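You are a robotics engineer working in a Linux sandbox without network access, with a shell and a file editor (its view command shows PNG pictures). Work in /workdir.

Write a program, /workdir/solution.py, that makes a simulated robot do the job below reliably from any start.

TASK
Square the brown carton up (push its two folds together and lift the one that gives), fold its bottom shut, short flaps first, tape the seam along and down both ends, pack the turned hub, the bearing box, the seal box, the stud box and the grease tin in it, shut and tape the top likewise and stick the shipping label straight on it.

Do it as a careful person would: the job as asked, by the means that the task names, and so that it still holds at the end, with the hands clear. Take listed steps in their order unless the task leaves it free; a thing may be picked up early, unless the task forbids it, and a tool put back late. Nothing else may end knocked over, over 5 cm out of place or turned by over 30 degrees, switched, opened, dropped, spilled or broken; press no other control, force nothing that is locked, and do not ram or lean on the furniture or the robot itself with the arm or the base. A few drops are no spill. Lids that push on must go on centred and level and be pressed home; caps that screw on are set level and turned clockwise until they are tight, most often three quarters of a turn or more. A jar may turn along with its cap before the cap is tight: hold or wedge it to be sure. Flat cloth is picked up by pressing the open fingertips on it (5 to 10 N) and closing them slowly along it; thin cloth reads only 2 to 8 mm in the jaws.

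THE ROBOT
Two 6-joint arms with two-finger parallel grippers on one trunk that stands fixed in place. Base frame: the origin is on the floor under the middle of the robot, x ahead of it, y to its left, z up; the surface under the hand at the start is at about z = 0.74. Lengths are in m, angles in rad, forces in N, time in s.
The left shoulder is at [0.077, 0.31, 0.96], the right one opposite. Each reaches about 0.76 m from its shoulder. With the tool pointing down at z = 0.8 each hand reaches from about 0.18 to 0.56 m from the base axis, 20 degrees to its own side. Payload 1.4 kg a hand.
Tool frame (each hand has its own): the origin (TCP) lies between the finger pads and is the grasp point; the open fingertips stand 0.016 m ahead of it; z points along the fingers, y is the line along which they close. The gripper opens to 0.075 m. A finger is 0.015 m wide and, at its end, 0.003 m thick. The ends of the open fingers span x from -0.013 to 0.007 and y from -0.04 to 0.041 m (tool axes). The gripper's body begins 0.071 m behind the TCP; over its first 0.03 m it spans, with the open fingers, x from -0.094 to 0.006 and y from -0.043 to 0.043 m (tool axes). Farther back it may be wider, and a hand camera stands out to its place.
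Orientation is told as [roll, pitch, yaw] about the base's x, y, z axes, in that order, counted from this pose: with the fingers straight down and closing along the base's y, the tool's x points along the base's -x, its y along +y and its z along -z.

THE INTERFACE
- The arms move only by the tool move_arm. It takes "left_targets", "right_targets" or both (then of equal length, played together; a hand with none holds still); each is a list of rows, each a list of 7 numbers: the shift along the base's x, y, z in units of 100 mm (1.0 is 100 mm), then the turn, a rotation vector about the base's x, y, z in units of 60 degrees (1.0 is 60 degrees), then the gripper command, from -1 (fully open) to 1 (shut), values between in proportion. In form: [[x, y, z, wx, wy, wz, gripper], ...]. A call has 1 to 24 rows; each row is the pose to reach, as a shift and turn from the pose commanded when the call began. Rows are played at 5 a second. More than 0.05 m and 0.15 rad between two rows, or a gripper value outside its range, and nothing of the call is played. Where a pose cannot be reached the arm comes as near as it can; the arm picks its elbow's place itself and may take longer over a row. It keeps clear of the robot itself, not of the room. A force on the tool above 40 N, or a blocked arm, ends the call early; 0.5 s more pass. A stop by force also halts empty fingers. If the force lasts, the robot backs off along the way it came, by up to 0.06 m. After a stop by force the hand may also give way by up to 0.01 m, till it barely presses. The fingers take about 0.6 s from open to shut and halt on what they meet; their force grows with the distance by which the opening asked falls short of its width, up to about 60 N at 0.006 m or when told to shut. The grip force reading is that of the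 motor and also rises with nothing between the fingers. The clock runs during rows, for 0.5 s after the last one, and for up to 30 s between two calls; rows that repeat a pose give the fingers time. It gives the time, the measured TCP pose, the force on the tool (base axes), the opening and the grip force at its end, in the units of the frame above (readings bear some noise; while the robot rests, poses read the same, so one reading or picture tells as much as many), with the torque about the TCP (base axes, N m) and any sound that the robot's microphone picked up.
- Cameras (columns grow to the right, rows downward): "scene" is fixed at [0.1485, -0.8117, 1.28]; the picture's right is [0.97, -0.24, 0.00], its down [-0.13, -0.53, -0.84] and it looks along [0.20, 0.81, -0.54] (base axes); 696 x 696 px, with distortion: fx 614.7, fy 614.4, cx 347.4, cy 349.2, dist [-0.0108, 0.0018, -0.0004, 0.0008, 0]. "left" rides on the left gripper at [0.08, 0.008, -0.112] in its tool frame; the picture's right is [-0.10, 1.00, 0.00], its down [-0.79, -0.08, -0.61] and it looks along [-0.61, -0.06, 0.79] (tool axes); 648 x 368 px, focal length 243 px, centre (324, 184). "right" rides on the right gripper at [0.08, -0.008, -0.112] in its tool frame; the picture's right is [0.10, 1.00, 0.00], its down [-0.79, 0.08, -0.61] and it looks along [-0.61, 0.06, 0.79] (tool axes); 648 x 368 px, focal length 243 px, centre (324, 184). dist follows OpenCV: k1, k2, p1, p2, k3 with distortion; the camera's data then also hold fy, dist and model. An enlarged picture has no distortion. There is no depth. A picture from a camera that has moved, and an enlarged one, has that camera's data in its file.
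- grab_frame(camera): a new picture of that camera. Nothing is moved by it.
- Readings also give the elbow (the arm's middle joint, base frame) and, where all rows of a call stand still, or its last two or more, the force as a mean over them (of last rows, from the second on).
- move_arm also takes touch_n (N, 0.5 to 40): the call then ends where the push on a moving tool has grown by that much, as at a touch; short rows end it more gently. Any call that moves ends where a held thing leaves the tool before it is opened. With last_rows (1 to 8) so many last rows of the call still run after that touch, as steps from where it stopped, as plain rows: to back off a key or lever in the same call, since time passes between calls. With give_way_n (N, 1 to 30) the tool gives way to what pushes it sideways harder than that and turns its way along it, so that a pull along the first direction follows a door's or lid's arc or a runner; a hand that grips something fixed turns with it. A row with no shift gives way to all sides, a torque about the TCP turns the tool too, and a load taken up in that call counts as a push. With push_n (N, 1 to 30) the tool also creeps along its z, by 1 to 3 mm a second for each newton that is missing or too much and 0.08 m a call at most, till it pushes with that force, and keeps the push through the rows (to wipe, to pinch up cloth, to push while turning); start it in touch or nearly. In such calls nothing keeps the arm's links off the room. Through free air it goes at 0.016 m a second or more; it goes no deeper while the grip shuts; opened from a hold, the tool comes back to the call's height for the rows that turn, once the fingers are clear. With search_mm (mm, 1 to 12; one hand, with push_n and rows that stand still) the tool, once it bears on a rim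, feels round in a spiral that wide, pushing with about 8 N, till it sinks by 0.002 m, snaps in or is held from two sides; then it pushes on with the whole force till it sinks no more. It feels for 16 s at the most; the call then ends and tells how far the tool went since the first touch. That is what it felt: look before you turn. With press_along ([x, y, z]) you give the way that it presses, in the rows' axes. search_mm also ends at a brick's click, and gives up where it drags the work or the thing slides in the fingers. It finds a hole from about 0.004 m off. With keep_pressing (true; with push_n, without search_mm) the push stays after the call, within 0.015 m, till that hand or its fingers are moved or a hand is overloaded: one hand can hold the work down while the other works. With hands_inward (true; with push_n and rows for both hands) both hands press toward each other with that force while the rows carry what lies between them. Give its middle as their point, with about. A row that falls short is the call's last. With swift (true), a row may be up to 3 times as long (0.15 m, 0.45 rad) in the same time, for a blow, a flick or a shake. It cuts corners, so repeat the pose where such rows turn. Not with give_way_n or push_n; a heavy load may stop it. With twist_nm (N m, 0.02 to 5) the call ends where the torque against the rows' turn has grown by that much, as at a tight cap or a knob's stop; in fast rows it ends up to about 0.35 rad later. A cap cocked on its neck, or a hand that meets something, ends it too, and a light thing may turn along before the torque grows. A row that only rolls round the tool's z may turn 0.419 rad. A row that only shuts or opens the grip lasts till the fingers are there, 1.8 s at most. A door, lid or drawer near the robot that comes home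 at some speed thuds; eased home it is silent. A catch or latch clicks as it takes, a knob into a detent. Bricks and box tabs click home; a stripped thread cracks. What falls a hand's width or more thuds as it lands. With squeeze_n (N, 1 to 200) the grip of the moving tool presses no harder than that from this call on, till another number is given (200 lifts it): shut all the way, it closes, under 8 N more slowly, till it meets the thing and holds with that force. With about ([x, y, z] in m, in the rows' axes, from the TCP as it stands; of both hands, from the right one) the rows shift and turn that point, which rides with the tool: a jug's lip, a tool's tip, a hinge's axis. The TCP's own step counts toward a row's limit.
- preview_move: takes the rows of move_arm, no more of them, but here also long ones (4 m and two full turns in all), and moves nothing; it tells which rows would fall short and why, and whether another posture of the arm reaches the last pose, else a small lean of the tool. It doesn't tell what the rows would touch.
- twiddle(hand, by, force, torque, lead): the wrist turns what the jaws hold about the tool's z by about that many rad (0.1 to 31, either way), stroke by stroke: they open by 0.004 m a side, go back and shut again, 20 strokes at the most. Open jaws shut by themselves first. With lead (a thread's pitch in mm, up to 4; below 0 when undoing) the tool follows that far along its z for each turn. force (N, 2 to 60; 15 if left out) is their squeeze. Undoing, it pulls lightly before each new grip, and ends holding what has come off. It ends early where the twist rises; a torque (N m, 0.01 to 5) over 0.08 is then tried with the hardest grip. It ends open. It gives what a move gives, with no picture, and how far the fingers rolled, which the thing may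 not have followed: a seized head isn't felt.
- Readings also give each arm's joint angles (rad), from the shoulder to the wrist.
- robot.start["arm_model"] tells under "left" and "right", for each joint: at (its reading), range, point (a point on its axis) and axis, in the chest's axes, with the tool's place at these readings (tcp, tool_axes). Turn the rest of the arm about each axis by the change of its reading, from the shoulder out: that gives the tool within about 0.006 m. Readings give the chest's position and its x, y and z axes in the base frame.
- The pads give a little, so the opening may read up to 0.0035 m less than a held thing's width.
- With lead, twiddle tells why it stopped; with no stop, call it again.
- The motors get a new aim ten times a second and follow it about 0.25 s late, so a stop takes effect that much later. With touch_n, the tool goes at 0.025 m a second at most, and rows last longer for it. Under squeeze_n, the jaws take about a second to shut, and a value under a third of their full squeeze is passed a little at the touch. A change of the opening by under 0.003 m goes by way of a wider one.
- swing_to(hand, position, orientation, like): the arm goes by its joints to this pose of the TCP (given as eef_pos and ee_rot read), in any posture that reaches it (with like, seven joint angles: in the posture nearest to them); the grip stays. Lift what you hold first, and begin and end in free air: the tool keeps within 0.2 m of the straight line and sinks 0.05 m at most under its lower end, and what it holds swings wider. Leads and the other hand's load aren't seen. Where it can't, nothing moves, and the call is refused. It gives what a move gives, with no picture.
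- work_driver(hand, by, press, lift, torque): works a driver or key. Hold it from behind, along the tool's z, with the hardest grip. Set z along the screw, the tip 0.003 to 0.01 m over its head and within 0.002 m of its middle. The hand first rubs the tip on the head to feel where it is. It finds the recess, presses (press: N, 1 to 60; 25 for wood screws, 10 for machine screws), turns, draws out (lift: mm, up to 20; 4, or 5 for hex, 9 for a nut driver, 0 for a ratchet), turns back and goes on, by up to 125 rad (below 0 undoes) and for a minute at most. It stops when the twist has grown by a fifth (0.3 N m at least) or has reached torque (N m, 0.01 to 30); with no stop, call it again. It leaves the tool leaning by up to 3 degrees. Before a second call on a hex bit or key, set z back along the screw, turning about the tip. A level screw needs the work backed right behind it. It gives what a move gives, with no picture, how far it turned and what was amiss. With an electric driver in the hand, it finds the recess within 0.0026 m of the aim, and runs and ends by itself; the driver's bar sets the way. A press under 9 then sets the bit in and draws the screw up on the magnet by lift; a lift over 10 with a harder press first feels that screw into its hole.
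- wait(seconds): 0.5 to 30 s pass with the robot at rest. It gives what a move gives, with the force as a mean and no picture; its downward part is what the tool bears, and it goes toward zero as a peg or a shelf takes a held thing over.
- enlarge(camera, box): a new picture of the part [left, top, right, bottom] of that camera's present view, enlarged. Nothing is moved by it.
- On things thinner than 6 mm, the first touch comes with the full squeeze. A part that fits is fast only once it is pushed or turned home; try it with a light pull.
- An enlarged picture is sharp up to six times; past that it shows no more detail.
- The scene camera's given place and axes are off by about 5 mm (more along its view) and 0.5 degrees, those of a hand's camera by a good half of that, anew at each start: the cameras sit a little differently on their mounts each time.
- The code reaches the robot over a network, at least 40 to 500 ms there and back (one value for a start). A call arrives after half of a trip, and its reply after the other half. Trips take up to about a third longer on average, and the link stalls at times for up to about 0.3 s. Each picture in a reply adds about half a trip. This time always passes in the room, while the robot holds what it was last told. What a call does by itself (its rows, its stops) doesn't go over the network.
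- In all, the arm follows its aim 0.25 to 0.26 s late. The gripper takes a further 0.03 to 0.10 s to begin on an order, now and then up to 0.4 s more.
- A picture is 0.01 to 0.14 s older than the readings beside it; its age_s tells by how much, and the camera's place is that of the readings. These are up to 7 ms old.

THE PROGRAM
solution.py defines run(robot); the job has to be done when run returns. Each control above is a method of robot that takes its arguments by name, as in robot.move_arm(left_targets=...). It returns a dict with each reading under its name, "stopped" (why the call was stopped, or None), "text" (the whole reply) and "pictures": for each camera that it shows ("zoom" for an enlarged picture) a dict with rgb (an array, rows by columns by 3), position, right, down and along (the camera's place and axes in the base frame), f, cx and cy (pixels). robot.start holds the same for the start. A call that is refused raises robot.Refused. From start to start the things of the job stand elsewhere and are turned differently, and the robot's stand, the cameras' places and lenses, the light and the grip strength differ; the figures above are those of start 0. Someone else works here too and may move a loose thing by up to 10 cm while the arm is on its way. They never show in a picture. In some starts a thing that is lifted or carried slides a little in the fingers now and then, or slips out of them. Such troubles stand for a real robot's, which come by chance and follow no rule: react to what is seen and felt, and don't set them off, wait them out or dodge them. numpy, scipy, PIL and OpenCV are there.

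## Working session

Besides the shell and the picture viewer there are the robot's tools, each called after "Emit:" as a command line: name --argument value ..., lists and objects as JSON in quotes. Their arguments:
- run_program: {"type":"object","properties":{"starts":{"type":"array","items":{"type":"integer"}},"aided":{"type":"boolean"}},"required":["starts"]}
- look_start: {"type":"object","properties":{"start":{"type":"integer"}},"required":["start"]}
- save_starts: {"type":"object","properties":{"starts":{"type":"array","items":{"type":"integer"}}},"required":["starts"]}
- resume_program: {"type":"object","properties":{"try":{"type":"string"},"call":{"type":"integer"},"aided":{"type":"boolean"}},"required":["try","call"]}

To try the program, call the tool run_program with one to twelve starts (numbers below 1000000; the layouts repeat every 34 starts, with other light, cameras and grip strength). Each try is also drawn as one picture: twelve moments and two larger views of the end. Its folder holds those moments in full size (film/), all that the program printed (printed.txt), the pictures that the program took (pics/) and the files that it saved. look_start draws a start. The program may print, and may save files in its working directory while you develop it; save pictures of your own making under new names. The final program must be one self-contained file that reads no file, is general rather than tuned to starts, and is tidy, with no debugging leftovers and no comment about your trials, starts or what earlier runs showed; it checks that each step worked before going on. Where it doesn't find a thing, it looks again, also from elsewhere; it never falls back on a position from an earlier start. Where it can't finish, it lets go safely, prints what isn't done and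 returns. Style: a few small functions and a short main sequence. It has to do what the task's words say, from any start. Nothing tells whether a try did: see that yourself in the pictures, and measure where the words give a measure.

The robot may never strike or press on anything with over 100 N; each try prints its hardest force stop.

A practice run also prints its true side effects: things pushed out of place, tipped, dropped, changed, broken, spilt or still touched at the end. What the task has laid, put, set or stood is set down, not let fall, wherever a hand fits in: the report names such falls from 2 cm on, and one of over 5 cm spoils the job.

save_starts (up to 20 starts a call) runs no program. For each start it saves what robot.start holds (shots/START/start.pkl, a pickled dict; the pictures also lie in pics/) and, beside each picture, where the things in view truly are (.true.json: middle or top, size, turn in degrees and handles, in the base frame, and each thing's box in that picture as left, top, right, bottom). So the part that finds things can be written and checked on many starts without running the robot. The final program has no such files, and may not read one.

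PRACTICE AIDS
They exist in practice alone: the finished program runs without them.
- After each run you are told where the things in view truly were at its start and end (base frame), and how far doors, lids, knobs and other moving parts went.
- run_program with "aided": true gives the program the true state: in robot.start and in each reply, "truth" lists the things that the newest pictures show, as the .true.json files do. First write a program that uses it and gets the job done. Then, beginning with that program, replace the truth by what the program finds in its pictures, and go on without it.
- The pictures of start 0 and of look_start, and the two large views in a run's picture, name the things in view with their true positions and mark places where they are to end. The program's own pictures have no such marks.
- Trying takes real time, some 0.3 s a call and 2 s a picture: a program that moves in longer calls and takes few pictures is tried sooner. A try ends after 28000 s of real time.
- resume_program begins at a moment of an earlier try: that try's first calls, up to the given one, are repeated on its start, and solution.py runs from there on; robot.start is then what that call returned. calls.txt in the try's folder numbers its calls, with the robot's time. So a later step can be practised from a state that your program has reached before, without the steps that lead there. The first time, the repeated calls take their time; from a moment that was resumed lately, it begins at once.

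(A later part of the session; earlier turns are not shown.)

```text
truly, at the start (base frame, m): brown carton middle [0.506, -0.262, 0.742], turned -104.0 degrees; turned hub middle [0.505, 0.071, 0.755], turned -165.0 degrees; brown carton inside top [0.467, -0.252, 0.818], turned -104.0 degrees; bearing box middle [0.443, 0.238, 0.75], turned 143.0 degrees; seal box middle [0.614, 0.171, 0.751], turned -49.0 degrees; stud box middle [0.546, -0.056, 0.754], turned 19.0 degrees; grease tin middle [0.408, -0.012, 0.753], turned -64.0 degrees; shipping label middle [0.658, 0.012, 0.815], turned -79.0 degrees; brown carton left bottom flap middle [0.435, -0.214, 0.748], turned to 0.0 degrees (shut 90.0, open 0.0); brown carton front bottom flap middle [0.424, -0.242, 0.742], turned to 0.0 degrees (shut 90.0, open 0.0); brown carton back bottom flap middle [0.389, -0.388, 0.751], turned to 0.0 degrees (shut 90.0, open 0.0); brown carton left wall middle [0.513, -0.232, 0.748], turned to 2.0 degrees (shut 90.0, open 0.0); brown carton right bottom flap middle [0.386, -0.418, 0.744], turned to -0.0 degrees (shut 90.0, open 0.0); brown carton back wall middle [0.471, -0.407, 0.751], turned to 178.0 degrees (shut 90.0, open 0.0); brown carton left top flap middle [0.59, -0.251, 0.748], turned to 0.0 degrees (shut 90.0, open 0.0); brown carton right wall middle [0.464, -0.437, 0.744], turned to 2.0 degrees (shut 90.0, open 0.0)
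truly, at the end (base frame, m): brown carton middle [0.522, -0.144, 0.787], turned -77.0 degrees; turned hub middle [0.424, 0.29, 0.765], turned 109.0 degrees; bearing box middle [0.444, 0.236, 0.75], turned 143.0 degrees; seal box middle [0.614, 0.171, 0.751], turned -49.0 degrees; stud box middle [0.499, 0.157, 0.754], turned -1.0 degrees; grease tin middle [0.38, 0.177, 0.753], turned -57.0 degrees; shipping label middle [0.658, 0.012, 0.815], turned -79.0 degrees; brown carton right top flap middle [0.48, -0.294, 0.857], turned to -43.9 degrees (shut 90.0, open 0.0); brown carton back top flap middle [0.374, -0.185, 0.871], turned to -0.0 degrees (shut 90.0, open 0.0); brown carton right wall middle [0.473, -0.269, 0.787], turned to 88.0 degrees (shut 90.0, open 0.0); brown carton back wall middle [0.374, -0.185, 0.787], turned to 92.0 degrees (shut 90.0, open 0.0); brown carton front top flap middle [0.521, -0.145, 0.871], turned to 1.2 degrees (shut 90.0, open 0.0); brown carton right bottom flap middle [0.463, -0.232, 0.746], turned to 89.8 degrees (shut 90.0, open 0.0); brown carton back bottom flap middle [0.411, -0.176, 0.742], turned to 90.1 degrees (shut 90.0, open 0.0); brown carton left top flap middle [0.418, -0.043, 0.862], turned to -30.0 degrees (shut 90.0, open 0.0); brown carton front bottom flap middle [0.485, -0.153, 0.742], turned to 90.1 degrees (shut 90.0, open 0.0)
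truly, parts that move: brown carton left bottom flap turns from 90 (shut) to 0 (open) degrees: 0 at the start, 0 to 152.1 on the way, 89.8 at the end; brown carton front bottom flap turns from 90 (shut) to 0 (open) degrees: 0 at the start, -0.1 to 90.3 on the way, 90.1 at the end; brown carton back bottom flap turns from 90 (shut) to 0 (open) degrees: 0 at the start, 0 to 90.4 on the way, 90.1 at the end; brown carton left wall turns from 90 (shut) to 0 (open) degrees: 2 at the start, 2 to 135 on the way, 88 at the end; brown carton right bottom flap turns from 90 (shut) to 0 (open) degrees: -0 at the start, -0 to 148.6 on the way, 89.8 at the end; brown carton back wall turns from 90 (shut) to 0 (open) degrees: 178 at the start, 45 to 178 on the way, 92 at the end; brown carton left top flap turns from 90 (shut) to 0 (open) degrees: 0 at the start, -57.2 to 4.8 on the way, -30 at the end; brown carton right wall turns from 90 (shut) to 0 (open) degrees: 2 at the start, 2 to 135 on the way, 88 at the end
Interrupted while trying to pack the turned hub: stopped in row 3 (left hand): the held thing left the tool; the commanded pose is now the measured one.
Stopped: the turned hub is not to be seen. Not done: pack the goods, fold the short top flaps, fold the long top flaps, tape the top, stick the label on, put the tape gun back.

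start 344: the program ran to its end; ended at 557 s after 327 calls; force stops 0; side effects: none; picture: runs/075_start344/film.png
truly, at the start (base frame, m): brown carton middle [0.474, -0.267, 0.742], turned -86.0 degrees; turned hub middle [0.462, 0.017, 0.755], turned -90.0 degrees; brown carton inside top [0.434, -0.27, 0.818], turned -86.0 degrees; bearing box middle [0.426, -0.063, 0.75], turned 42.0 degrees; seal box middle [0.343, 0.053, 0.751], turned -98.0 degrees; stud box middle [0.619, -0.265, 0.754], turned -87.0 degrees; grease tin middle [0.55, 0.071, 0.753], turned -83.0 degrees; shipping label middle [0.541, -0.052, 0.815], turned -90.0 degrees; brown carton left bottom flap middle [0.392, -0.243, 0.748], turned to 0.0 degrees (shut 90.0, open 0.0); brown carton front bottom flap middle [0.39, -0.274, 0.742], turned to 0.0 degrees (shut 90.0, open 0.0); brown carton left wall middle [0.472, -0.237, 0.748], turned to 2.0 degrees (shut 90.0, open 0.0); brown carton back bottom flap middle [0.401, -0.423, 0.751], turned to 0.0 degrees (shut 90.0, open 0.0); brown carton right bottom flap middle [0.408, -0.453, 0.744], turned to -0.0 degrees (shut 90.0, open 0.0); brown carton back wall middle [0.485, -0.417, 0.751], turned to 178.0 degrees (shut 90.0, open 0.0); brown carton left top flap middle [0.551, -0.231, 0.748], turned to 0.0 degrees (shut 90.0, open 0.0); brown carton front top flap middle [0.557, -0.261, 0.742], turned to 0.0 degrees (shut 90.0, open 0.0)
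truly, at the end (base frame, m): brown carton middle [0.339, -0.218, 0.861], turned -62.0 degrees; turned hub middle [0.42, 0.117, 0.755], turned -45.0 degrees; bearing box middle [0.361, 0.198, 0.75], turned 89.0 degrees; seal box middle [0.343, 0.053, 0.751], turned -98.0 degrees; stud box middle [0.46, 0.197, 0.754], turned 0.0 degrees; shipping label middle [0.541, -0.052, 0.815], turned -90.0 degrees; brown carton right bottom flap middle [0.463, -0.297, 0.941], turned to 1.3 degrees (shut 90.0, open 0.0); brown carton front bottom flap middle [0.335, -0.22, 0.945], turned to -6.7 degrees (shut 90.0, open 0.0); brown carton right wall middle [0.464, -0.298, 0.861], turned to 72.4 degrees (shut 90.0, open 0.0); brown carton back bottom flap middle [0.497, -0.186, 0.945], turned to -11.5 degrees (shut 90.0, open 0.0); brown carton left bottom flap middle [0.368, -0.126, 0.937], turned to 27.6 degrees (shut 90.0, open 0.0); brown carton back wall middle [0.49, -0.189, 0.861], turned to 107.6 degrees (shut 90.0, open 0.0); brown carton right top flap middle [0.463, -0.298, 0.782], turned to -0.0 degrees (shut 90.0, open 0.0); brown carton front top flap middle [0.339, -0.217, 0.778], turned to 0.6 degrees (shut 90.0, open 0.0); brown carton left wall middle [0.365, -0.109, 0.861], turned to 72.4 degrees (shut 90.0, open 0.0); brown carton back top flap middle [0.489, -0.19, 0.778], turned to 1.1 degrees (shut 90.0, open 0.0)
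truly, parts that move: brown carton left bottom flap turns from 90 (shut) to 0 (open) degrees: 0 at the start, 0 to 58.4 on the way, 27.6 at the end; brown carton front bottom flap turns from 90 (shut) to 0 (open) degrees: 0 at the start, -12.3 to 0 on the way, -6.7 at the end; brown carton left wall turns from 90 (shut) to 0 (open) degrees: 2 at the start, 2 to 103.8 on the way, 72.4 at the end; brown carton back bottom flap turns from 90 (shut) to 0 (open) degrees: 0 at the start, -30.1 to 0 on the way, -11.5 at the end; brown carton right bottom flap turns from 90 (shut) to 0 (open) degrees: -0 at the start, -0 to 6.9 on the way, 1.3 at the end; brown carton back wall turns from 90 (shut) to 0 (open) degrees: 178 at the start, 69.2 to 178 on the way, 107.6 at the end; brown carton left top flap turns from 90 (shut) to 0 (open) degrees: 0 at the start, 0 to 0 on the way, 0 at the end; brown carton front top flap turns from 90 (shut) to 0 (open) degrees: 0 at the start, 0 to 1.7 on the way, 0.6 at the end
Interrupted while trying to move the carton: the carton has been moved.
Stopped: could not move the carton. Not done: fold the short bottom flaps, fold the long bottom flaps, tape the bottom, turn the carton upright, pack the goods, fold the short top flaps, fold the long top flaps, tape the top, stick the label on, put the tape gun back.

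start 345: the program ran to its end; ended at 1565 s after 985 calls; force stops 0; side effects: none; picture: runs/075_start345/film.png
truly, at the start (base frame, m): brown carton middle [0.426, -0.245, 0.742], turned -76.0 degrees; turned hub middle [0.355, 0.107, 0.755], turned 173.0 degrees; brown carton inside top [0.387, -0.255, 0.818], turned -76.0 degrees; bearing box middle [0.375, -0.073, 0.75], turned -167.0 degrees; seal box middle [0.453, 0.068, 0.751], turned -118.0 degrees; stud box middle [0.492, -0.043, 0.754], turned -52.0 degrees; grease tin middle [0.441, 0.168, 0.753], turned 130.0 degrees; shipping label middle [0.585, 0.074, 0.815], turned -77.0 degrees; brown carton left bottom flap middle [0.341, -0.236, 0.748], turned to 0.0 degrees (shut 90.0, open 0.0); brown carton left wall middle [0.418, -0.216, 0.748], turned to 2.0 degrees (shut 90.0, open 0.0); brown carton front bottom flap middle [0.344, -0.266, 0.742], turned to 0.0 degrees (shut 90.0, open 0.0); brown carton left top flap middle [0.495, -0.196, 0.748], turned to 0.0 degrees (shut 90.0, open 0.0); brown carton front top flap middle [0.507, -0.224, 0.742], turned to 0.0 degrees (shut 90.0, open 0.0); brown carton back bottom flap middle [0.382, -0.411, 0.751], turned to 0.0 degrees (shut 90.0, open 0.0); brown carton back wall middle [0.463, -0.39, 0.751], turned to 178.0 degrees (shut 90.0, open 0.0); brown carton right bottom flap middle [0.393, -0.439, 0.744], turned to -0.0 degrees (shut 90.0, open 0.0)
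truly, at the end (base frame, m): brown carton middle [0.532, -0.144, 0.787], turned -44.0 degrees; shipping label middle [0.502, -0.174, 0.835], turned -134.0 degrees; brown carton back top flap middle [0.454, -0.229, 0.833], turned to 90.0 degrees (shut 90.0, open 0.0); brown carton back wall middle [0.427, -0.256, 0.787], turned to 91.5 degrees (shut 90.0, open 0.0); brown carton right top flap middle [0.528, -0.248, 0.829], turned to 90.0 degrees (shut 90.0, open 0.0); brown carton left top flap middle [0.431, -0.151, 0.829], turned to 90.0 degrees (shut 90.0, open 0.0); brown carton front top flap middle [0.505, -0.171, 0.833], turned to 90.3 degrees (shut 90.0, open 0.0); brown carton right wall middle [0.556, -0.275, 0.787], turned to 88.5 degrees (shut 90.0, open 0.0); brown carton left wall middle [0.403, -0.125, 0.787], turned to 88.5 degrees (shut 90.0, open 0.0)
truly, parts that move: brown carton left bottom flap turns from 90 (shut) to 0 (open) degrees: 0 at the start, 0 to 153.2 on the way, 89.7 at the end; brown carton left wall turns from 90 (shut) to 0 (open) degrees: 2 at the start, 2 to 107.8 on the way, 88.5 at the end; brown carton front bottom flap turns from 90 (shut) to 0 (open) degrees: 0 at the start, -0.3 to 90.3 on the way, 90 at the end; brown carton left top flap turns from 90 (shut) to 0 (open) degrees: 0 at the start, -71.8 to 141.2 on the way, 90 at the end; brown carton front top flap turns from 90 (shut) to 0 (open) degrees: 0 at the start, 0 to 90.3 on the way, 90.3 at the end; brown carton back bottom flap turns from 90 (shut) to 0 (open) degrees: 0 at the start, 0 to 90.3 on the way, 90 at the end; brown carton back wall turns from 90 (shut) to 0 (open) degrees: 178 at the start, 45 to 178 on the way, 91.5 at the end; brown carton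 right bottom flap turns from 90 (shut) to 0 (open) degrees: -0 at the start, -0 to 148.2 on the way, 89.7 at the end
Interrupted while trying to pack the bearing box: the bearing box is not in the hand.
Interrupted while trying to pack the bearing box: the bearing box has been moved.

start 346: the program ran to its end; ended at 1717 s after 1009 calls; force stops 1, the hardest at 40 N; side effects: none; picture: runs/075_start346/film.png
truly, at the start (base frame, m): brown carton middle [0.432, -0.272, 0.742], turned -62.0 degrees; turned hub middle [0.476, 0.066, 0.755], turned 42.0 degrees; brown carton inside top [0.397, -0.29, 0.818], turned -62.0 degrees; bearing box middle [0.589, -0.161, 0.75], turned 88.0 degrees; seal box middle [0.392, 0.124, 0.751], turned 0.0 degrees; stud box middle [0.387, -0.035, 0.754], turned -110.0 degrees; grease tin middle [0.481, 0.17, 0.753], turned 175.0 degrees; shipping label middle [0.606, -0.025, 0.815], turned -68.0 degrees; brown carton left bottom flap middle [0.347, -0.282, 0.748], turned to 0.0 degrees (shut 90.0, open 0.0); brown carton front bottom flap middle [0.357, -0.311, 0.742], turned to 0.0 degrees (shut 90.0, open 0.0); brown carton left wall middle [0.418, -0.245, 0.748], turned to 2.0 degrees (shut 90.0, open 0.0); brown carton left top flap middle [0.489, -0.208, 0.748], turned to 0.0 degrees (shut 90.0, open 0.0); brown carton back bottom flap middle [0.427, -0.444, 0.751], turned to 0.0 degrees (shut 90.0, open 0.0); brown carton front top flap middle [0.506, -0.233, 0.742], turned to 0.0 degrees (shut 90.0, open 0.0); brown carton back wall middle [0.501, -0.405, 0.751], turned to 178.0 degrees (shut 90.0, open 0.0); brown carton right bottom flap middle [0.444, -0.469, 0.744], turned to -0.0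 degrees (shut 90.0, open 0.0)
truly, at the end (base frame, m): brown carton middle [0.507, -0.156, 0.787], turned -50.0 degrees; shipping label middle [0.486, -0.175, 0.835], turned -139.0 degrees; brown carton back top flap middle [0.421, -0.233, 0.833], turned to 89.8 degrees (shut 90.0, open 0.0); brown carton right top flap middle [0.493, -0.259, 0.829], turned to 90.0 degrees (shut 90.0, open 0.0); brown carton back wall middle [0.392, -0.258, 0.787], turned to 91.3 degrees (shut 90.0, open 0.0); brown carton left top flap middle [0.405, -0.154, 0.829], turned to 90.0 degrees (shut 90.0, open 0.0); brown carton front top flap middle [0.478, -0.18, 0.833], turned to 90.3 degrees (shut 90.0, open 0.0); brown carton right wall middle [0.518, -0.288, 0.787], turned to 88.7 degrees (shut 90.0, open 0.0); brown carton back bottom flap middle [0.421, -0.233, 0.742], turned to 90.0 degrees (shut 90.0, open 0.0); brown carton left wall middle [0.38, -0.125, 0.787], turned to 88.7 degrees (shut 90.0, open 0.0); red tape gun middle [0.547, -0.612, 0.769], turned 3.0 degrees; label feeder middle [0.537, -0.047, 0.777], turned -99.0 degrees
truly, parts that move: brown carton left bottom flap turns from 90 (shut) to 0 (open) degrees: 0 at the start, 0 to 151 on the way, 89.7 at the end; brown carton front bottom flap turns from 90 (shut) to 0 (open) degrees: 0 at the start, -1.5 to 90.3 on the way, 90 at the end; brown carton left wall turns from 90 (shut) to 0 (open) degrees: 2 at the start, 2 to 110.4 on the way, 88.7 at the end; brown carton left top flap turns from 90 (shut) to 0 (open) degrees: 0 at the start, -81 to 141.3 on the way, 90 at the end; brown carton back bottom flap turns from 90 (shut) to 0 (open) degrees: 0 at the start, -1.5 to 90.3 on the way, 90 at the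 end; brown carton front top flap turns from 90 (shut) to 0 (open) degrees: 0 at the start, -0.7 to 90.3 on the way, 90.3 at the end; brown carton back wall turns from 90 (shut) to 0 (open) degrees: 178 at the start, 45 to 178 on the way, 91.3 at the end; brown carton right bottom flap turns from 90 (shut) to 0 (open) degrees: -0 at the start, -0 to 147.4 on the way, 89.7 at the end
Interrupted while trying to move the turned hub aside: stopped in row 1 (left hand): the held thing left the tool; the commanded pose is now the measured one.
Interrupted while trying to fold the long flaps: stopped in row 4 (left hand): the arm was blocked (hand on something outside); the commanded pose is now the measured one.
Interrupted while trying to lay the label on the carton: stopped in row 9 (left hand): the force on the tool passed its limit at 40 N (the readings are from after the stop); the commanded pose is now the measured one.

start 347: the program ran to its end; ended at 1266 s after 736 calls; force stops 0; side effects: none; picture: runs/075_start347/film.png
truly, at the start (base frame, m): brown carton middle [0.45, -0.125, 0.742], turned -90.0 degrees; turned hub middle [0.49, 0.199, 0.755], turned 74.0 degrees; brown carton inside top [0.41, -0.125, 0.818], turned -90.0 degrees; bearing box middle [0.346, 0.024, 0.75], turned 169.0 degrees; seal box middle [0.321, 0.172, 0.751], turned 34.0 degrees; stud box middle [0.478, 0.04, 0.754], turned -144.0 degrees; grease tin middle [0.338, 0.253, 0.753], turned -25.0 degrees; shipping label middle [0.568, 0.11, 0.815], turned -90.0 degrees; brown carton front bottom flap middle [0.366, -0.125, 0.742], turned to 0.0 degrees (shut 90.0, open 0.0); brown carton left bottom flap middle [0.37, -0.095, 0.748], turned to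 0.0 degrees (shut 90.0, open 0.0); brown carton back bottom flap middle [0.366, -0.275, 0.751], turned to 0.0 degrees (shut 90.0, open 0.0); brown carton left wall middle [0.45, -0.095, 0.748], turned to 2.0 degrees (shut 90.0, open 0.0); brown carton right bottom flap middle [0.37, -0.305, 0.744], turned to -0.0 degrees (shut 90.0, open 0.0); brown carton back wall middle [0.45, -0.275, 0.751], turned to 178.0 degrees (shut 90.0, open 0.0); brown carton right wall middle [0.45, -0.305, 0.744], turned to 2.0 degrees (shut 90.0, open 0.0); brown carton front top flap middle [0.534, -0.125, 0.742], turned to 0.0 degrees (shut 90.0, open 0.0)
truly, at the end (base frame, m): brown carton middle [0.47, -0.138, 0.787], turned -49.0 degrees; shipping label middle [0.441, -0.164, 0.836], turned -138.0 degrees; brown carton back top flap middle [0.384, -0.215, 0.833], turned to 89.9 degrees (shut 90.0, open 0.0); brown carton right top flap middle [0.458, -0.241, 0.829], turned to 90.0 degrees (shut 90.0, open 0.0); brown carton back wall middle [0.356, -0.24, 0.787], turned to 90.7 degrees (shut 90.0, open 0.0); brown carton right wall middle [0.483, -0.269, 0.787], turned to 89.3 degrees (shut 90.0, open 0.0); brown carton front top flap middle [0.441, -0.163, 0.833], turned to 90.3 degrees (shut 90.0, open 0.0); brown carton left top flap middle [0.368, -0.137, 0.829], turned to 90.0 degrees (shut 90.0, open 0.0); brown carton back bottom flap middle [0.384, -0.215, 0.742], turned to 90.0 degrees (shut 90.0, open 0.0); red tape gun middle [0.485, -0.52, 0.769], turned 9.0 degrees; brown carton left wall middle [0.342, -0.109, 0.787], turned to 89.3 degrees (shut 90.0, open 0.0); label feeder middle [0.601, 0.11, 0.777], turned -90.0 degrees
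truly, parts that move: brown carton front bottom flap turns from 90 (shut) to 0 (open) degrees: 0 at the start, -0.1 to 90.4 on the way, 90 at the end; brown carton left bottom flap turns from 90 (shut) to 0 (open) degrees: 0 at the start, 0 to 153.5 on the way, 89.7 at the end; brown carton back bottom flap turns from 90 (shut) to 0 (open) degrees: 0 at the start, 0 to 90.5 on the way, 90 at the end; brown carton left wall turns from 90 (shut) to 0 (open) degrees: 2 at the start, 2 to 96.7 on the way, 89.3 at the end; brown carton right bottom flap turns from 90 (shut) to 0 (open) degrees: -0 at the start, -0 to 149.2 on the way, 89.7 at the end; brown carton back wall turns from 90 (shut) to 0 (open) degrees: 178 at the start, 45 to 178 on the way, 90.7 at the end; brown carton right wall turns from 90 (shut) to 0 (open) degrees: 2 at the start, 2 to 135 on the way, 89.3 at the end; brown carton front top flap turns from 90 (shut) to 0 (open) degrees: 0 at the start, -1.9 to 90.3 on the way, 90.3 at the end
Interrupted while trying to move the bearing box aside: the bearing box is not in the hand.
Interrupted while trying to move the bearing box aside: the bearing box has been moved.

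start 348: the program ran to its end; ended at 1299 s after 870 calls; force stops 0; side effects: none; picture: runs/075_start348/film.png
truly, at the start (base frame, m): brown carton middle [0.517, -0.201, 0.742], turned -115.0 degrees; turned hub middle [0.406, -0.018, 0.755], turned 75.0 degrees; brown carton inside top [0.481, -0.185, 0.818], turned -115.0 degrees; bearing box middle [0.495, 0.118, 0.75], turned -169.0 degrees; seal box middle [0.595, 0.198, 0.751], turned 178.0 degrees; stud box middle [0.39, 0.242, 0.754], turned -1.0 degrees; grease tin middle [0.508, 0.02, 0.753], turned -170.0 degrees; shipping label middle [0.608, 0.015, 0.815], turned -68.0 degrees; brown carton front bottom flap middle [0.44, -0.166, 0.742], turned to 0.0 degrees (shut 90.0, open 0.0); brown carton left bottom flap middle [0.457, -0.141, 0.748], turned to 0.0 degrees (shut 90.0, open 0.0); brown carton back bottom flap middle [0.378, -0.303, 0.751], turned to 0.0 degrees (shut 90.0, open 0.0); brown carton left wall middle [0.529, -0.174, 0.748], turned to 2.0 degrees (shut 90.0, open 0.0); brown carton right bottom flap middle [0.369, -0.332, 0.744], turned to -0.0 degrees (shut 90.0, open 0.0); brown carton back wall middle [0.454, -0.338, 0.751], turned to 178.0 degrees (shut 90.0, open 0.0); brown carton right wall middle [0.442, -0.365, 0.744], turned to 2.0 degrees (shut 90.0, open 0.0); brown carton left top flap middle [0.602, -0.207, 0.748], turned to 0.0 degrees (shut 90.0, open 0.0)
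truly, at the end (base frame, m): brown carton middle [0.526, -0.096, 0.787], turned -43.0 degrees; shipping label middle [0.496, -0.123, 0.835], turned -132.0 degrees; brown carton back top flap middle [0.449, -0.182, 0.833], turned to 90.0 degrees (shut 90.0, open 0.0); brown carton back wall middle [0.422, -0.21, 0.787], turned to 90.9 degrees (shut 90.0, open 0.0); brown carton right top flap middle [0.524, -0.2, 0.829], turned to 90.0 degrees (shut 90.0, open 0.0); brown carton left top flap middle [0.424, -0.106, 0.829], turned to 90.0 degrees (shut 90.0, open 0.0); brown carton front top flap middle [0.5, -0.124, 0.833], turned to 90.3 degrees (shut 90.0, open 0.0); brown carton right wall middle [0.552, -0.226, 0.787], turned to 89.1 degrees (shut 90.0, open 0.0); brown carton back bottom flap middle [0.449, -0.182, 0.742], turned to 90.0 degrees (shut 90.0, open 0.0); brown carton left wall middle [0.396, -0.08, 0.787], turned to 89.1 degrees (shut 90.0, open 0.0); red tape gun middle [0.547, -0.606, 0.769], turned -1.0 degrees
truly, parts that move: brown carton front bottom flap turns from 90 (shut) to 0 (open) degrees: 0 at the start, -0.1 to 90.4 on the way, 90 at the end; brown carton left bottom flap turns from 90 (shut) to 0 (open) degrees: 0 at the start, -0.4 to 152.9 on the way, 89.7 at the end; brown carton back bottom flap turns from 90 (shut) to 0 (open) degrees: 0 at the start, 0 to 90.4 on the way, 90 at the end; brown carton left wall turns from 90 (shut) to 0 (open) degrees: 2 at the start, 2 to 108.7 on the way, 89.1 at the end; brown carton right bottom flap turns from 90 (shut) to 0 (open) degrees: -0 at the start, -0 to 148 on the way, 89.7 at the end; brown carton back wall turns from 90 (shut) to 0 (open) degrees: 178 at the start, 45 to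 178 on the way, 90.9 at the end; brown carton right wall turns from 90 (shut) to 0 (open) degrees: 2 at the start, 2 to 135 on the way, 89.1 at the end; brown carton left top flap turns from 90 (shut) to 0 (open) degrees: 0 at the start, -90.7 to 141.3 on the way, 90 at the end

start 349: the program ran to its end; ended at 1485 s after 804 calls; force stops 0; side effects: none; picture: runs/075_start349/film.png
truly, at the start (base frame, m): brown carton middle [0.413, -0.179, 0.742], turned -86.0 degrees; turned hub middle [0.443, 0.078, 0.755], turned -127.0 degrees; brown carton inside top [0.373, -0.182, 0.818], turned -86.0 degrees; bearing box middle [0.345, 0.004, 0.75], turned 15.0 degrees; seal box middle [0.355, 0.255, 0.751], turned 151.0 degrees; stud box middle [0.474, 0.183, 0.754], turned -148.0 degrees; grease tin middle [0.337, 0.118, 0.753], turned 44.0 degrees; shipping label middle [0.555, 0.022, 0.815], turned -96.0 degrees; brown carton left bottom flap middle [0.331, -0.154, 0.748], turned to 0.0 degrees (shut 90.0, open 0.0); brown carton front bottom flap middle [0.329, -0.184, 0.742], turned to 0.0 degrees (shut 90.0, open 0.0); brown carton left wall middle [0.411, -0.149, 0.748], turned to 2.0 degrees (shut 90.0, open 0.0); brown carton back bottom flap middle [0.339, -0.334, 0.751], turned to 0.0 degrees (shut 90.0, open 0.0); brown carton back wall middle [0.422, -0.329, 0.751], turned to 178.0 degrees (shut 90.0, open 0.0); brown carton right bottom flap middle [0.344, -0.364, 0.744], turned to -0.0 degrees (shut 90.0, open 0.0); brown carton left top flap middle [0.491, -0.144, 0.748], turned to 0.0 degrees (shut 90.0, open 0.0); brown carton front top flap middle [0.496, -0.174, 0.742], turned to 0.0 degrees (shut 90.0, open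 0.0)
truly, at the end (base frame, m): brown carton middle [0.463, -0.143, 0.787], turned -52.0 degrees; shipping label middle [0.43, -0.165, 0.836], turned -142.0 degrees; brown carton back top flap middle [0.372, -0.214, 0.833], turned to 90.0 degrees (shut 90.0, open 0.0); brown carton right top flap middle [0.445, -0.245, 0.829], turned to 90.0 degrees (shut 90.0, open 0.0); brown carton back wall middle [0.342, -0.238, 0.787], turned to 90.4 degrees (shut 90.0, open 0.0); brown carton right wall middle [0.468, -0.275, 0.787], turned to 89.6 degrees (shut 90.0, open 0.0); brown carton front top flap middle [0.433, -0.166, 0.833], turned to 90.3 degrees (shut 90.0, open 0.0); brown carton left top flap middle [0.361, -0.136, 0.829], turned to 90.0 degrees (shut 90.0, open 0.0); brown carton left wall middle [0.337, -0.106, 0.787], turned to 89.6 degrees (shut 90.0, open 0.0); red tape gun middle [0.425, -0.653, 0.769], turned 26.0 degrees; carton leaflet middle [0.705, -0.279, 0.873], turned -93.0 degrees
truly, parts that move: brown carton left bottom flap turns from 90 (shut) to 0 (open) degrees: 0 at the start, 0 to 152.3 on the way, 89.7 at the end; brown carton front bottom flap turns from 90 (shut) to 0 (open) degrees: 0 at the start, -0.8 to 90.4 on the way, 90 at the end; brown carton left wall turns from 90 (shut) to 0 (open) degrees: 2 at the start, 2 to 135 on the way, 89.6 at the end; brown carton back bottom flap turns from 90 (shut) to 0 (open) degrees: 0 at the start, -1.1 to 90.4 on the way, 90 at the end; brown carton back wall turns from 90 (shut) to 0 (open) degrees: 178 at the start, 45 to 178 on the way, 90.4 at the end; brown carton right bottom flap turns from 90 (shut) to 0 (open) degrees: -0 at the start, -5.4 to 150 on the way, 89.7 at the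 end; brown carton left top flap turns from 90 (shut) to 0 (open) degrees: 0 at the start, -78 to 141.4 on the way, 90 at the end; brown carton front top flap turns from 90 (shut) to 0 (open) degrees: 0 at the start, 0 to 90.3 on the way, 90.3 at the end
Interrupted while trying to turn the carton over: the left forearm leant on something, up to 5 N.
Interrupted while trying to pack the bearing box: the right forearm leant on something, up to 5 N.

start 350: the program ran to its end; ended at 1745 s after 1000 calls; force stops 0; side effects: none; picture: runs/075_start350/film.png
truly, at the start (base frame, m): brown carton middle [0.52, -0.295, 0.742], turned -108.0 degrees; turned hub middle [0.431, -0.128, 0.755], turned 46.0 degrees; brown carton inside top [0.483, -0.283, 0.818], turned -108.0 degrees; bearing box middle [0.511, -0.004, 0.75], turned 3.0 degrees; seal box middle [0.642, 0.101, 0.751], turned 90.0 degrees; stud box middle [0.462, 0.141, 0.754], turned -56.0 degrees; grease tin middle [0.408, 0.018, 0.753], turned -117.0 degrees; shipping label middle [0.643, -0.04, 0.815], turned -99.0 degrees; brown carton front bottom flap middle [0.44, -0.269, 0.742], turned to 0.0 degrees (shut 90.0, open 0.0); brown carton left bottom flap middle [0.454, -0.242, 0.748], turned to 0.0 degrees (shut 90.0, open 0.0); brown carton back bottom flap middle [0.394, -0.412, 0.751], turned to 0.0 degrees (shut 90.0, open 0.0); brown carton right bottom flap middle [0.388, -0.441, 0.744], turned to -0.0 degrees (shut 90.0, open 0.0); brown carton left wall middle [0.53, -0.267, 0.748], turned to 2.0 degrees (shut 90.0, open 0.0); brown carton back wall middle [0.473, -0.438, 0.751], turned to 178.0 degrees (shut 90.0, open 0.0); brown carton right wall middle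 [0.464, -0.466, 0.744], turned to 2.0 degrees (shut 90.0, open 0.0); brown carton left top flap middle [0.605, -0.292, 0.748], turned to 0.0 degrees (shut 90.0, open 0.0)
truly, at the end (base frame, m): brown carton middle [0.524, -0.115, 0.787], turned -43.0 degrees; shipping label middle [0.498, -0.143, 0.836], turned -132.0 degrees; brown carton back top flap middle [0.447, -0.201, 0.833], turned to 89.8 degrees (shut 90.0, open 0.0); brown carton back wall middle [0.42, -0.229, 0.787], turned to 91.2 degrees (shut 90.0, open 0.0); brown carton right top flap middle [0.522, -0.22, 0.829], turned to 90.0 degrees (shut 90.0, open 0.0); brown carton left top flap middle [0.423, -0.125, 0.829], turned to 90.0 degrees (shut 90.0, open 0.0); brown carton front top flap middle [0.498, -0.143, 0.833], turned to 90.3 degrees (shut 90.0, open 0.0); brown carton right wall middle [0.55, -0.246, 0.787], turned to 88.8 degrees (shut 90.0, open 0.0); brown carton left wall middle [0.394, -0.099, 0.787], turned to 88.8 degrees (shut 90.0, open 0.0)
truly, parts that move: brown carton front bottom flap turns from 90 (shut) to 0 (open) degrees: 0 at the start, -0.1 to 90.4 on the way, 90 at the end; brown carton left bottom flap turns from 90 (shut) to 0 (open) degrees: 0 at the start, 0 to 152 on the way, 89.7 at the end; brown carton back bottom flap turns from 90 (shut) to 0 (open) degrees: 0 at the start, -0.7 to 90.4 on the way, 90 at the end; brown carton right bottom flap turns from 90 (shut) to 0 (open) degrees: -0 at the start, -0 to 148.5 on the way, 89.7 at the end; brown carton left wall turns from 90 (shut) to 0 (open) degrees: 2 at the start, 2 to 135 on the way, 88.8 at the end; brown carton back wall turns from 90 (shut) to 0 (open) degrees: 178 at the start, 45 to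 178 on the way, 91.2 at the end; brown carton right wall turns from 90 (shut) to 0 (open) degrees: 2 at the start, 2 to 135 on the way, 88.8 at the end; brown carton left top flap turns from 90 (shut) to 0 (open) degrees: 0 at the start, -73.9 to 141.3 on the way, 90 at the end
Interrupted while trying to move the grease tin aside: stopped in row 3 (left hand): the held thing left the tool; the commanded pose is now the measured one.
Interrupted while trying to move the grease tin aside: stopped in row 3 (left hand): the held thing left the tool; the commanded pose is now the measured one.
Interrupted while trying to pack the bearing box: stopped in row 2 (right hand): the held thing left the tool; the commanded pose is now the measured one.
Interrupted while trying to tape the seam: the long flaps do not go down.

start 351: the program ran to its end; ended at 1259 s after 766 calls; force stops 0; side effects: none; picture: runs/075_start351/film.png
truly, at the start (base frame, m): brown carton middle [0.467, -0.06, 0.742], turned -95.0 degrees; turned hub middle [0.296, 0.289, 0.755], turned 38.0 degrees; brown carton inside top [0.427, -0.056, 0.818], turned -95.0 degrees; bearing box middle [0.304, 0.059, 0.75], turned -94.0 degrees; seal box middle [0.327, 0.199, 0.751], turned -21.0 degrees; stud box middle [0.419, 0.117, 0.754], turned -7.0 degrees; grease tin middle [0.409, 0.257, 0.753], turned -12.0 degrees; shipping label middle [0.523, 0.165, 0.815], turned -67.0 degrees; brown carton left bottom flap middle [0.39, -0.023, 0.748], turned to 0.0 degrees (shut 90.0, open 0.0); brown carton front bottom flap middle [0.383, -0.052, 0.742], turned to 0.0 degrees (shut 90.0, open 0.0); label feeder middle [0.553, 0.178, 0.777], turned -67.0 degrees; brown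 carton back bottom flap middle [0.37, -0.202, 0.751], turned to 0.0 degrees (shut 90.0, open 0.0); brown carton left wall middle [0.469, -0.03, 0.748], turned to 2.0 degrees (shut 90.0, open 0.0); brown carton right bottom flap middle [0.371, -0.232, 0.744], turned to -0.0 degrees (shut 90.0, open 0.0); brown carton back wall middle [0.453, -0.209, 0.751], turned to 178.0 degrees (shut 90.0, open 0.0); brown carton right wall middle [0.45, -0.239, 0.744], turned to 2.0 degrees (shut 90.0, open 0.0)
truly, at the end (base frame, m): brown carton middle [0.491, -0.154, 0.787], turned -86.0 degrees; turned hub middle [0.314, 0.292, 0.755], turned 41.0 degrees; brown carton inside top [0.414, -0.159, 0.748], turned -86.0 degrees; bearing box middle [0.317, 0.106, 0.75], turned 1.0 degrees; seal box middle [0.327, 0.199, 0.751], turned -21.0 degrees; stud box middle [0.419, 0.117, 0.754], turned -7.0 degrees; grease tin middle [0.409, 0.257, 0.753], turned -12.0 degrees; shipping label middle [0.523, 0.165, 0.815], turned -67.0 degrees; brown carton right top flap middle [0.425, -0.296, 0.856], turned to -45.1 degrees (shut 90.0, open 0.0); brown carton back top flap middle [0.338, -0.17, 0.871], turned to 0.1 degrees (shut 90.0, open 0.0); brown carton right wall middle [0.422, -0.269, 0.787], turned to 87.5 degrees (shut 90.0, open 0.0); brown carton front top flap middle [0.49, -0.154, 0.871], turned to 1.0 degrees (shut 90.0, open 0.0); brown carton back wall middle [0.338, -0.17, 0.787], turned to 92.5 degrees (shut 90.0, open 0.0); brown carton right bottom flap middle [0.418, -0.231, 0.746], turned to 89.8 degrees (shut 90.0, open 0.0); brown carton back bottom flap middle [0.376, -0.168, 0.742], turned to 90.1 degrees (shut 90.0, open 0.0); brown carton front bottom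 flap middle [0.453, -0.156, 0.742], turned to 90.1 degrees (shut 90.0, open 0.0)
truly, parts that move: brown carton left bottom flap turns from 90 (shut) to 0 (open) degrees: 0 at the start, 0 to 151.5 on the way, 89.8 at the end; brown carton front bottom flap turns from 90 (shut) to 0 (open) degrees: 0 at the start, -1.3 to 90.3 on the way, 90.1 at the end; brown carton back bottom flap turns from 90 (shut) to 0 (open) degrees: 0 at the start, -1.5 to 90.3 on the way, 90.1 at the end; brown carton left wall turns from 90 (shut) to 0 (open) degrees: 2 at the start, 2 to 106.8 on the way, 87.5 at the end; brown carton right bottom flap turns from 90 (shut) to 0 (open) degrees: -0 at the start, -0 to 148.8 on the way, 89.8 at the end; brown carton back wall turns from 90 (shut) to 0 (open) degrees: 178 at the start, 45 to 178 on the way, 92.5 at the end; brown carton right wall turns from 90 (shut) to 0 (open) degrees: 2 at the start, 2 to 135 on the way, 87.5 at the end; brown carton left top flap turns from 90 (shut) to 0 (open) degrees: 0 at the start, -86.9 to 5.1 on the way, -47.9 at the end
Interrupted while trying to pack the turned hub: left hand out of reach, approached as far as the arm can.
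Stopped: could not pack the turned hub. Not done: pack the goods, fold the short top flaps, fold the long top flaps, tape the top, stick the label on, put the tape gun back.
```

```bash
cd /workdir; for s in 343 344 351; do echo == $s; ls runs/075_start$s/pics/*.png | sed 's/.*\///; s/.png//' | tail -42 | tr '\n' ' '; echo; tail -3 runs/075_start$s/calls.txt; done; cat runs/075_start344/pics/$(ls runs/075_start344/pics | grep json | tail -1); cat tmp/mont.py
```

```text
== 343
477_zoom 478_left 480_zoom 481_left 485_left 486_right 489_left 490_right 493_left 494_right 497_left 498_right 501_left 502_right 503_scene 517_zoom 518_left 519_right 522_zoom 523_left 526_left 527_right 530_left 531_right 535_left 536_right 539_left 540_right 543_left 544_right 545_scene 548_left 549_right 552_left 553_right 556_left 557_right 560_left 561_right 564_left 565_right 566_scene 
522 768.0 s move_arm
523 769.8 s move_arm
524 771.4 s move_arm
== 344
274_right 277_zoom 278_left 279_right 287_zoom 288_left 289_right 293_zoom 294_left 295_right 298_left 299_right 302_left 303_right 307_left 308_right 311_left 312_right 315_left 316_right 317_scene 320_zoom 321_left 322_right 325_zoom 326_left 327_right 333_zoom 334_left 335_right 338_zoom 339_left 340_right 346_zoom 347_left 348_right 352_zoom 353_left 354_right 362_zoom 363_left 364_right 
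325 549.0 s move_arm
326 553.7 s move_arm
327 556.8 s move_arm
== 351
517_left 519_zoom 520_left 545_zoom 546_left 548_zoom 549_left 575_zoom 576_left 578_zoom 579_left 605_zoom 606_left 608_zoom 609_left 635_zoom 636_left 638_zoom 639_left 664_zoom 665_left 667_zoom 668_left 697_zoom 698_left 699_right 703_zoom 704_left 729_zoom 730_left 732_zoom 733_left 759_zoom 760_left 762_zoom 763_left 789_zoom 790_left 792_zoom 793_left 818_zoom 819_left 
763 1253.9 s move_arm
764 1257.7 s move_arm
765 1258.7 s move_arm
{"position": [0.3218, -0.4612, 0.8754], "right": [-0.6629, 0.4779, 0.5764], "down": [0.4602, -0.3472, 0.8171], "along": [0.5906, 0.8069, 0.0102], "f": 242.9, "cx": 324.0, "cy": 184.0, "age_s": 0.042}import sys, cv2, numpy as np
def mont(files, out, cols, scale=1.0, labels=None):
    ims=[]
    for i,f in enumerate(files):
        im=cv2.imread(f) if isinstance(f,str) else f
        im=cv2.resize(im,None,fx=scale,fy=scale,interpolation=cv2.INTER_AREA if scale<1 else cv2.INTER_CUBIC)
        lab=labels[i] if labels else (f if isinstance(f,str) else str(i))
        cv2.putText(im,str(lab)[-40:],(4,14),cv2.FONT_HERSHEY_SIMPLEX,0.45,(0,255,255),1)
        ims.append(im)
    h=max(i.shape[0] for i in ims); w=max(i.shape[1] for i in ims)
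    rows=(len(ims)+cols-1)//cols
    M=np.zeros((rows*h,cols*w,3),np.uint8)
    for k,im in enumerate(ims):
        r,c=divmod(k,cols); M[r*h:r*h+im.shape[0],c*w:c*w+im.shape[1]]=im
    cv2.imwrite(out,M)
if __name__=='__main__':
    mont(sys.argv[4:],sys.argv[1],int(sys.argv[2]),float(sys.argv[3]))
```

View /workdir/runs/075_start344/film.png

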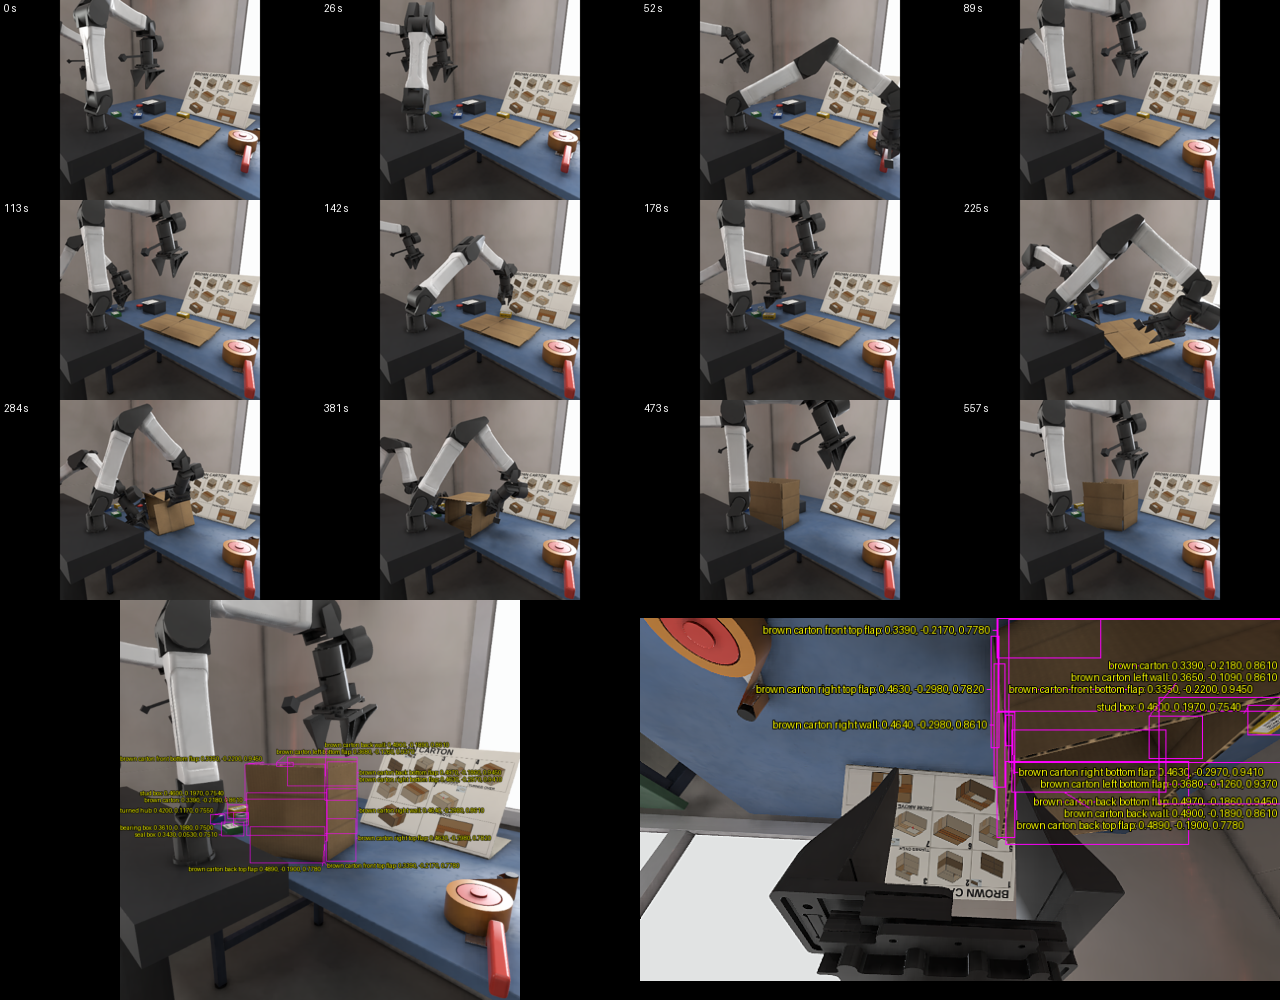

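```bash
cd /workdir; ls runs/075_start344/pics/*zoom.png | sed 's/.*\///; s/_zoom.png//' | tr '\n' ' '; cd runs/075_start344/pics; python3 /workdir/tmp/mont.py /workdir/tmp/m.png 6 0.36 $(ls *zoom.png | tail -24); grep -n enlarge ../calls.txt | tail -24 | cut -d: -f2 | cut -d' ' -f1,2 | tr '\n' ';'
```

```text
029 041 046 066 070 088 094 106 109 130 134 153 158 169 175 186 195 200 209 218 247 256 261 272 277 287 293 320 325 333 338 346 352 362 111 177.5;128 197.9;132 204.4;142 217.9;147 225.6;157 240.8;165 257.4;170 262.2;178 272.7;186 298.1;213 349.5;221 364.2;226 373.0;236 390.9;241 399.9;250 420.6;255 434.0;281 476.3;286 487.2;293 498.6;298 506.5;306 520.5;311 526.8;321 541.1;
```

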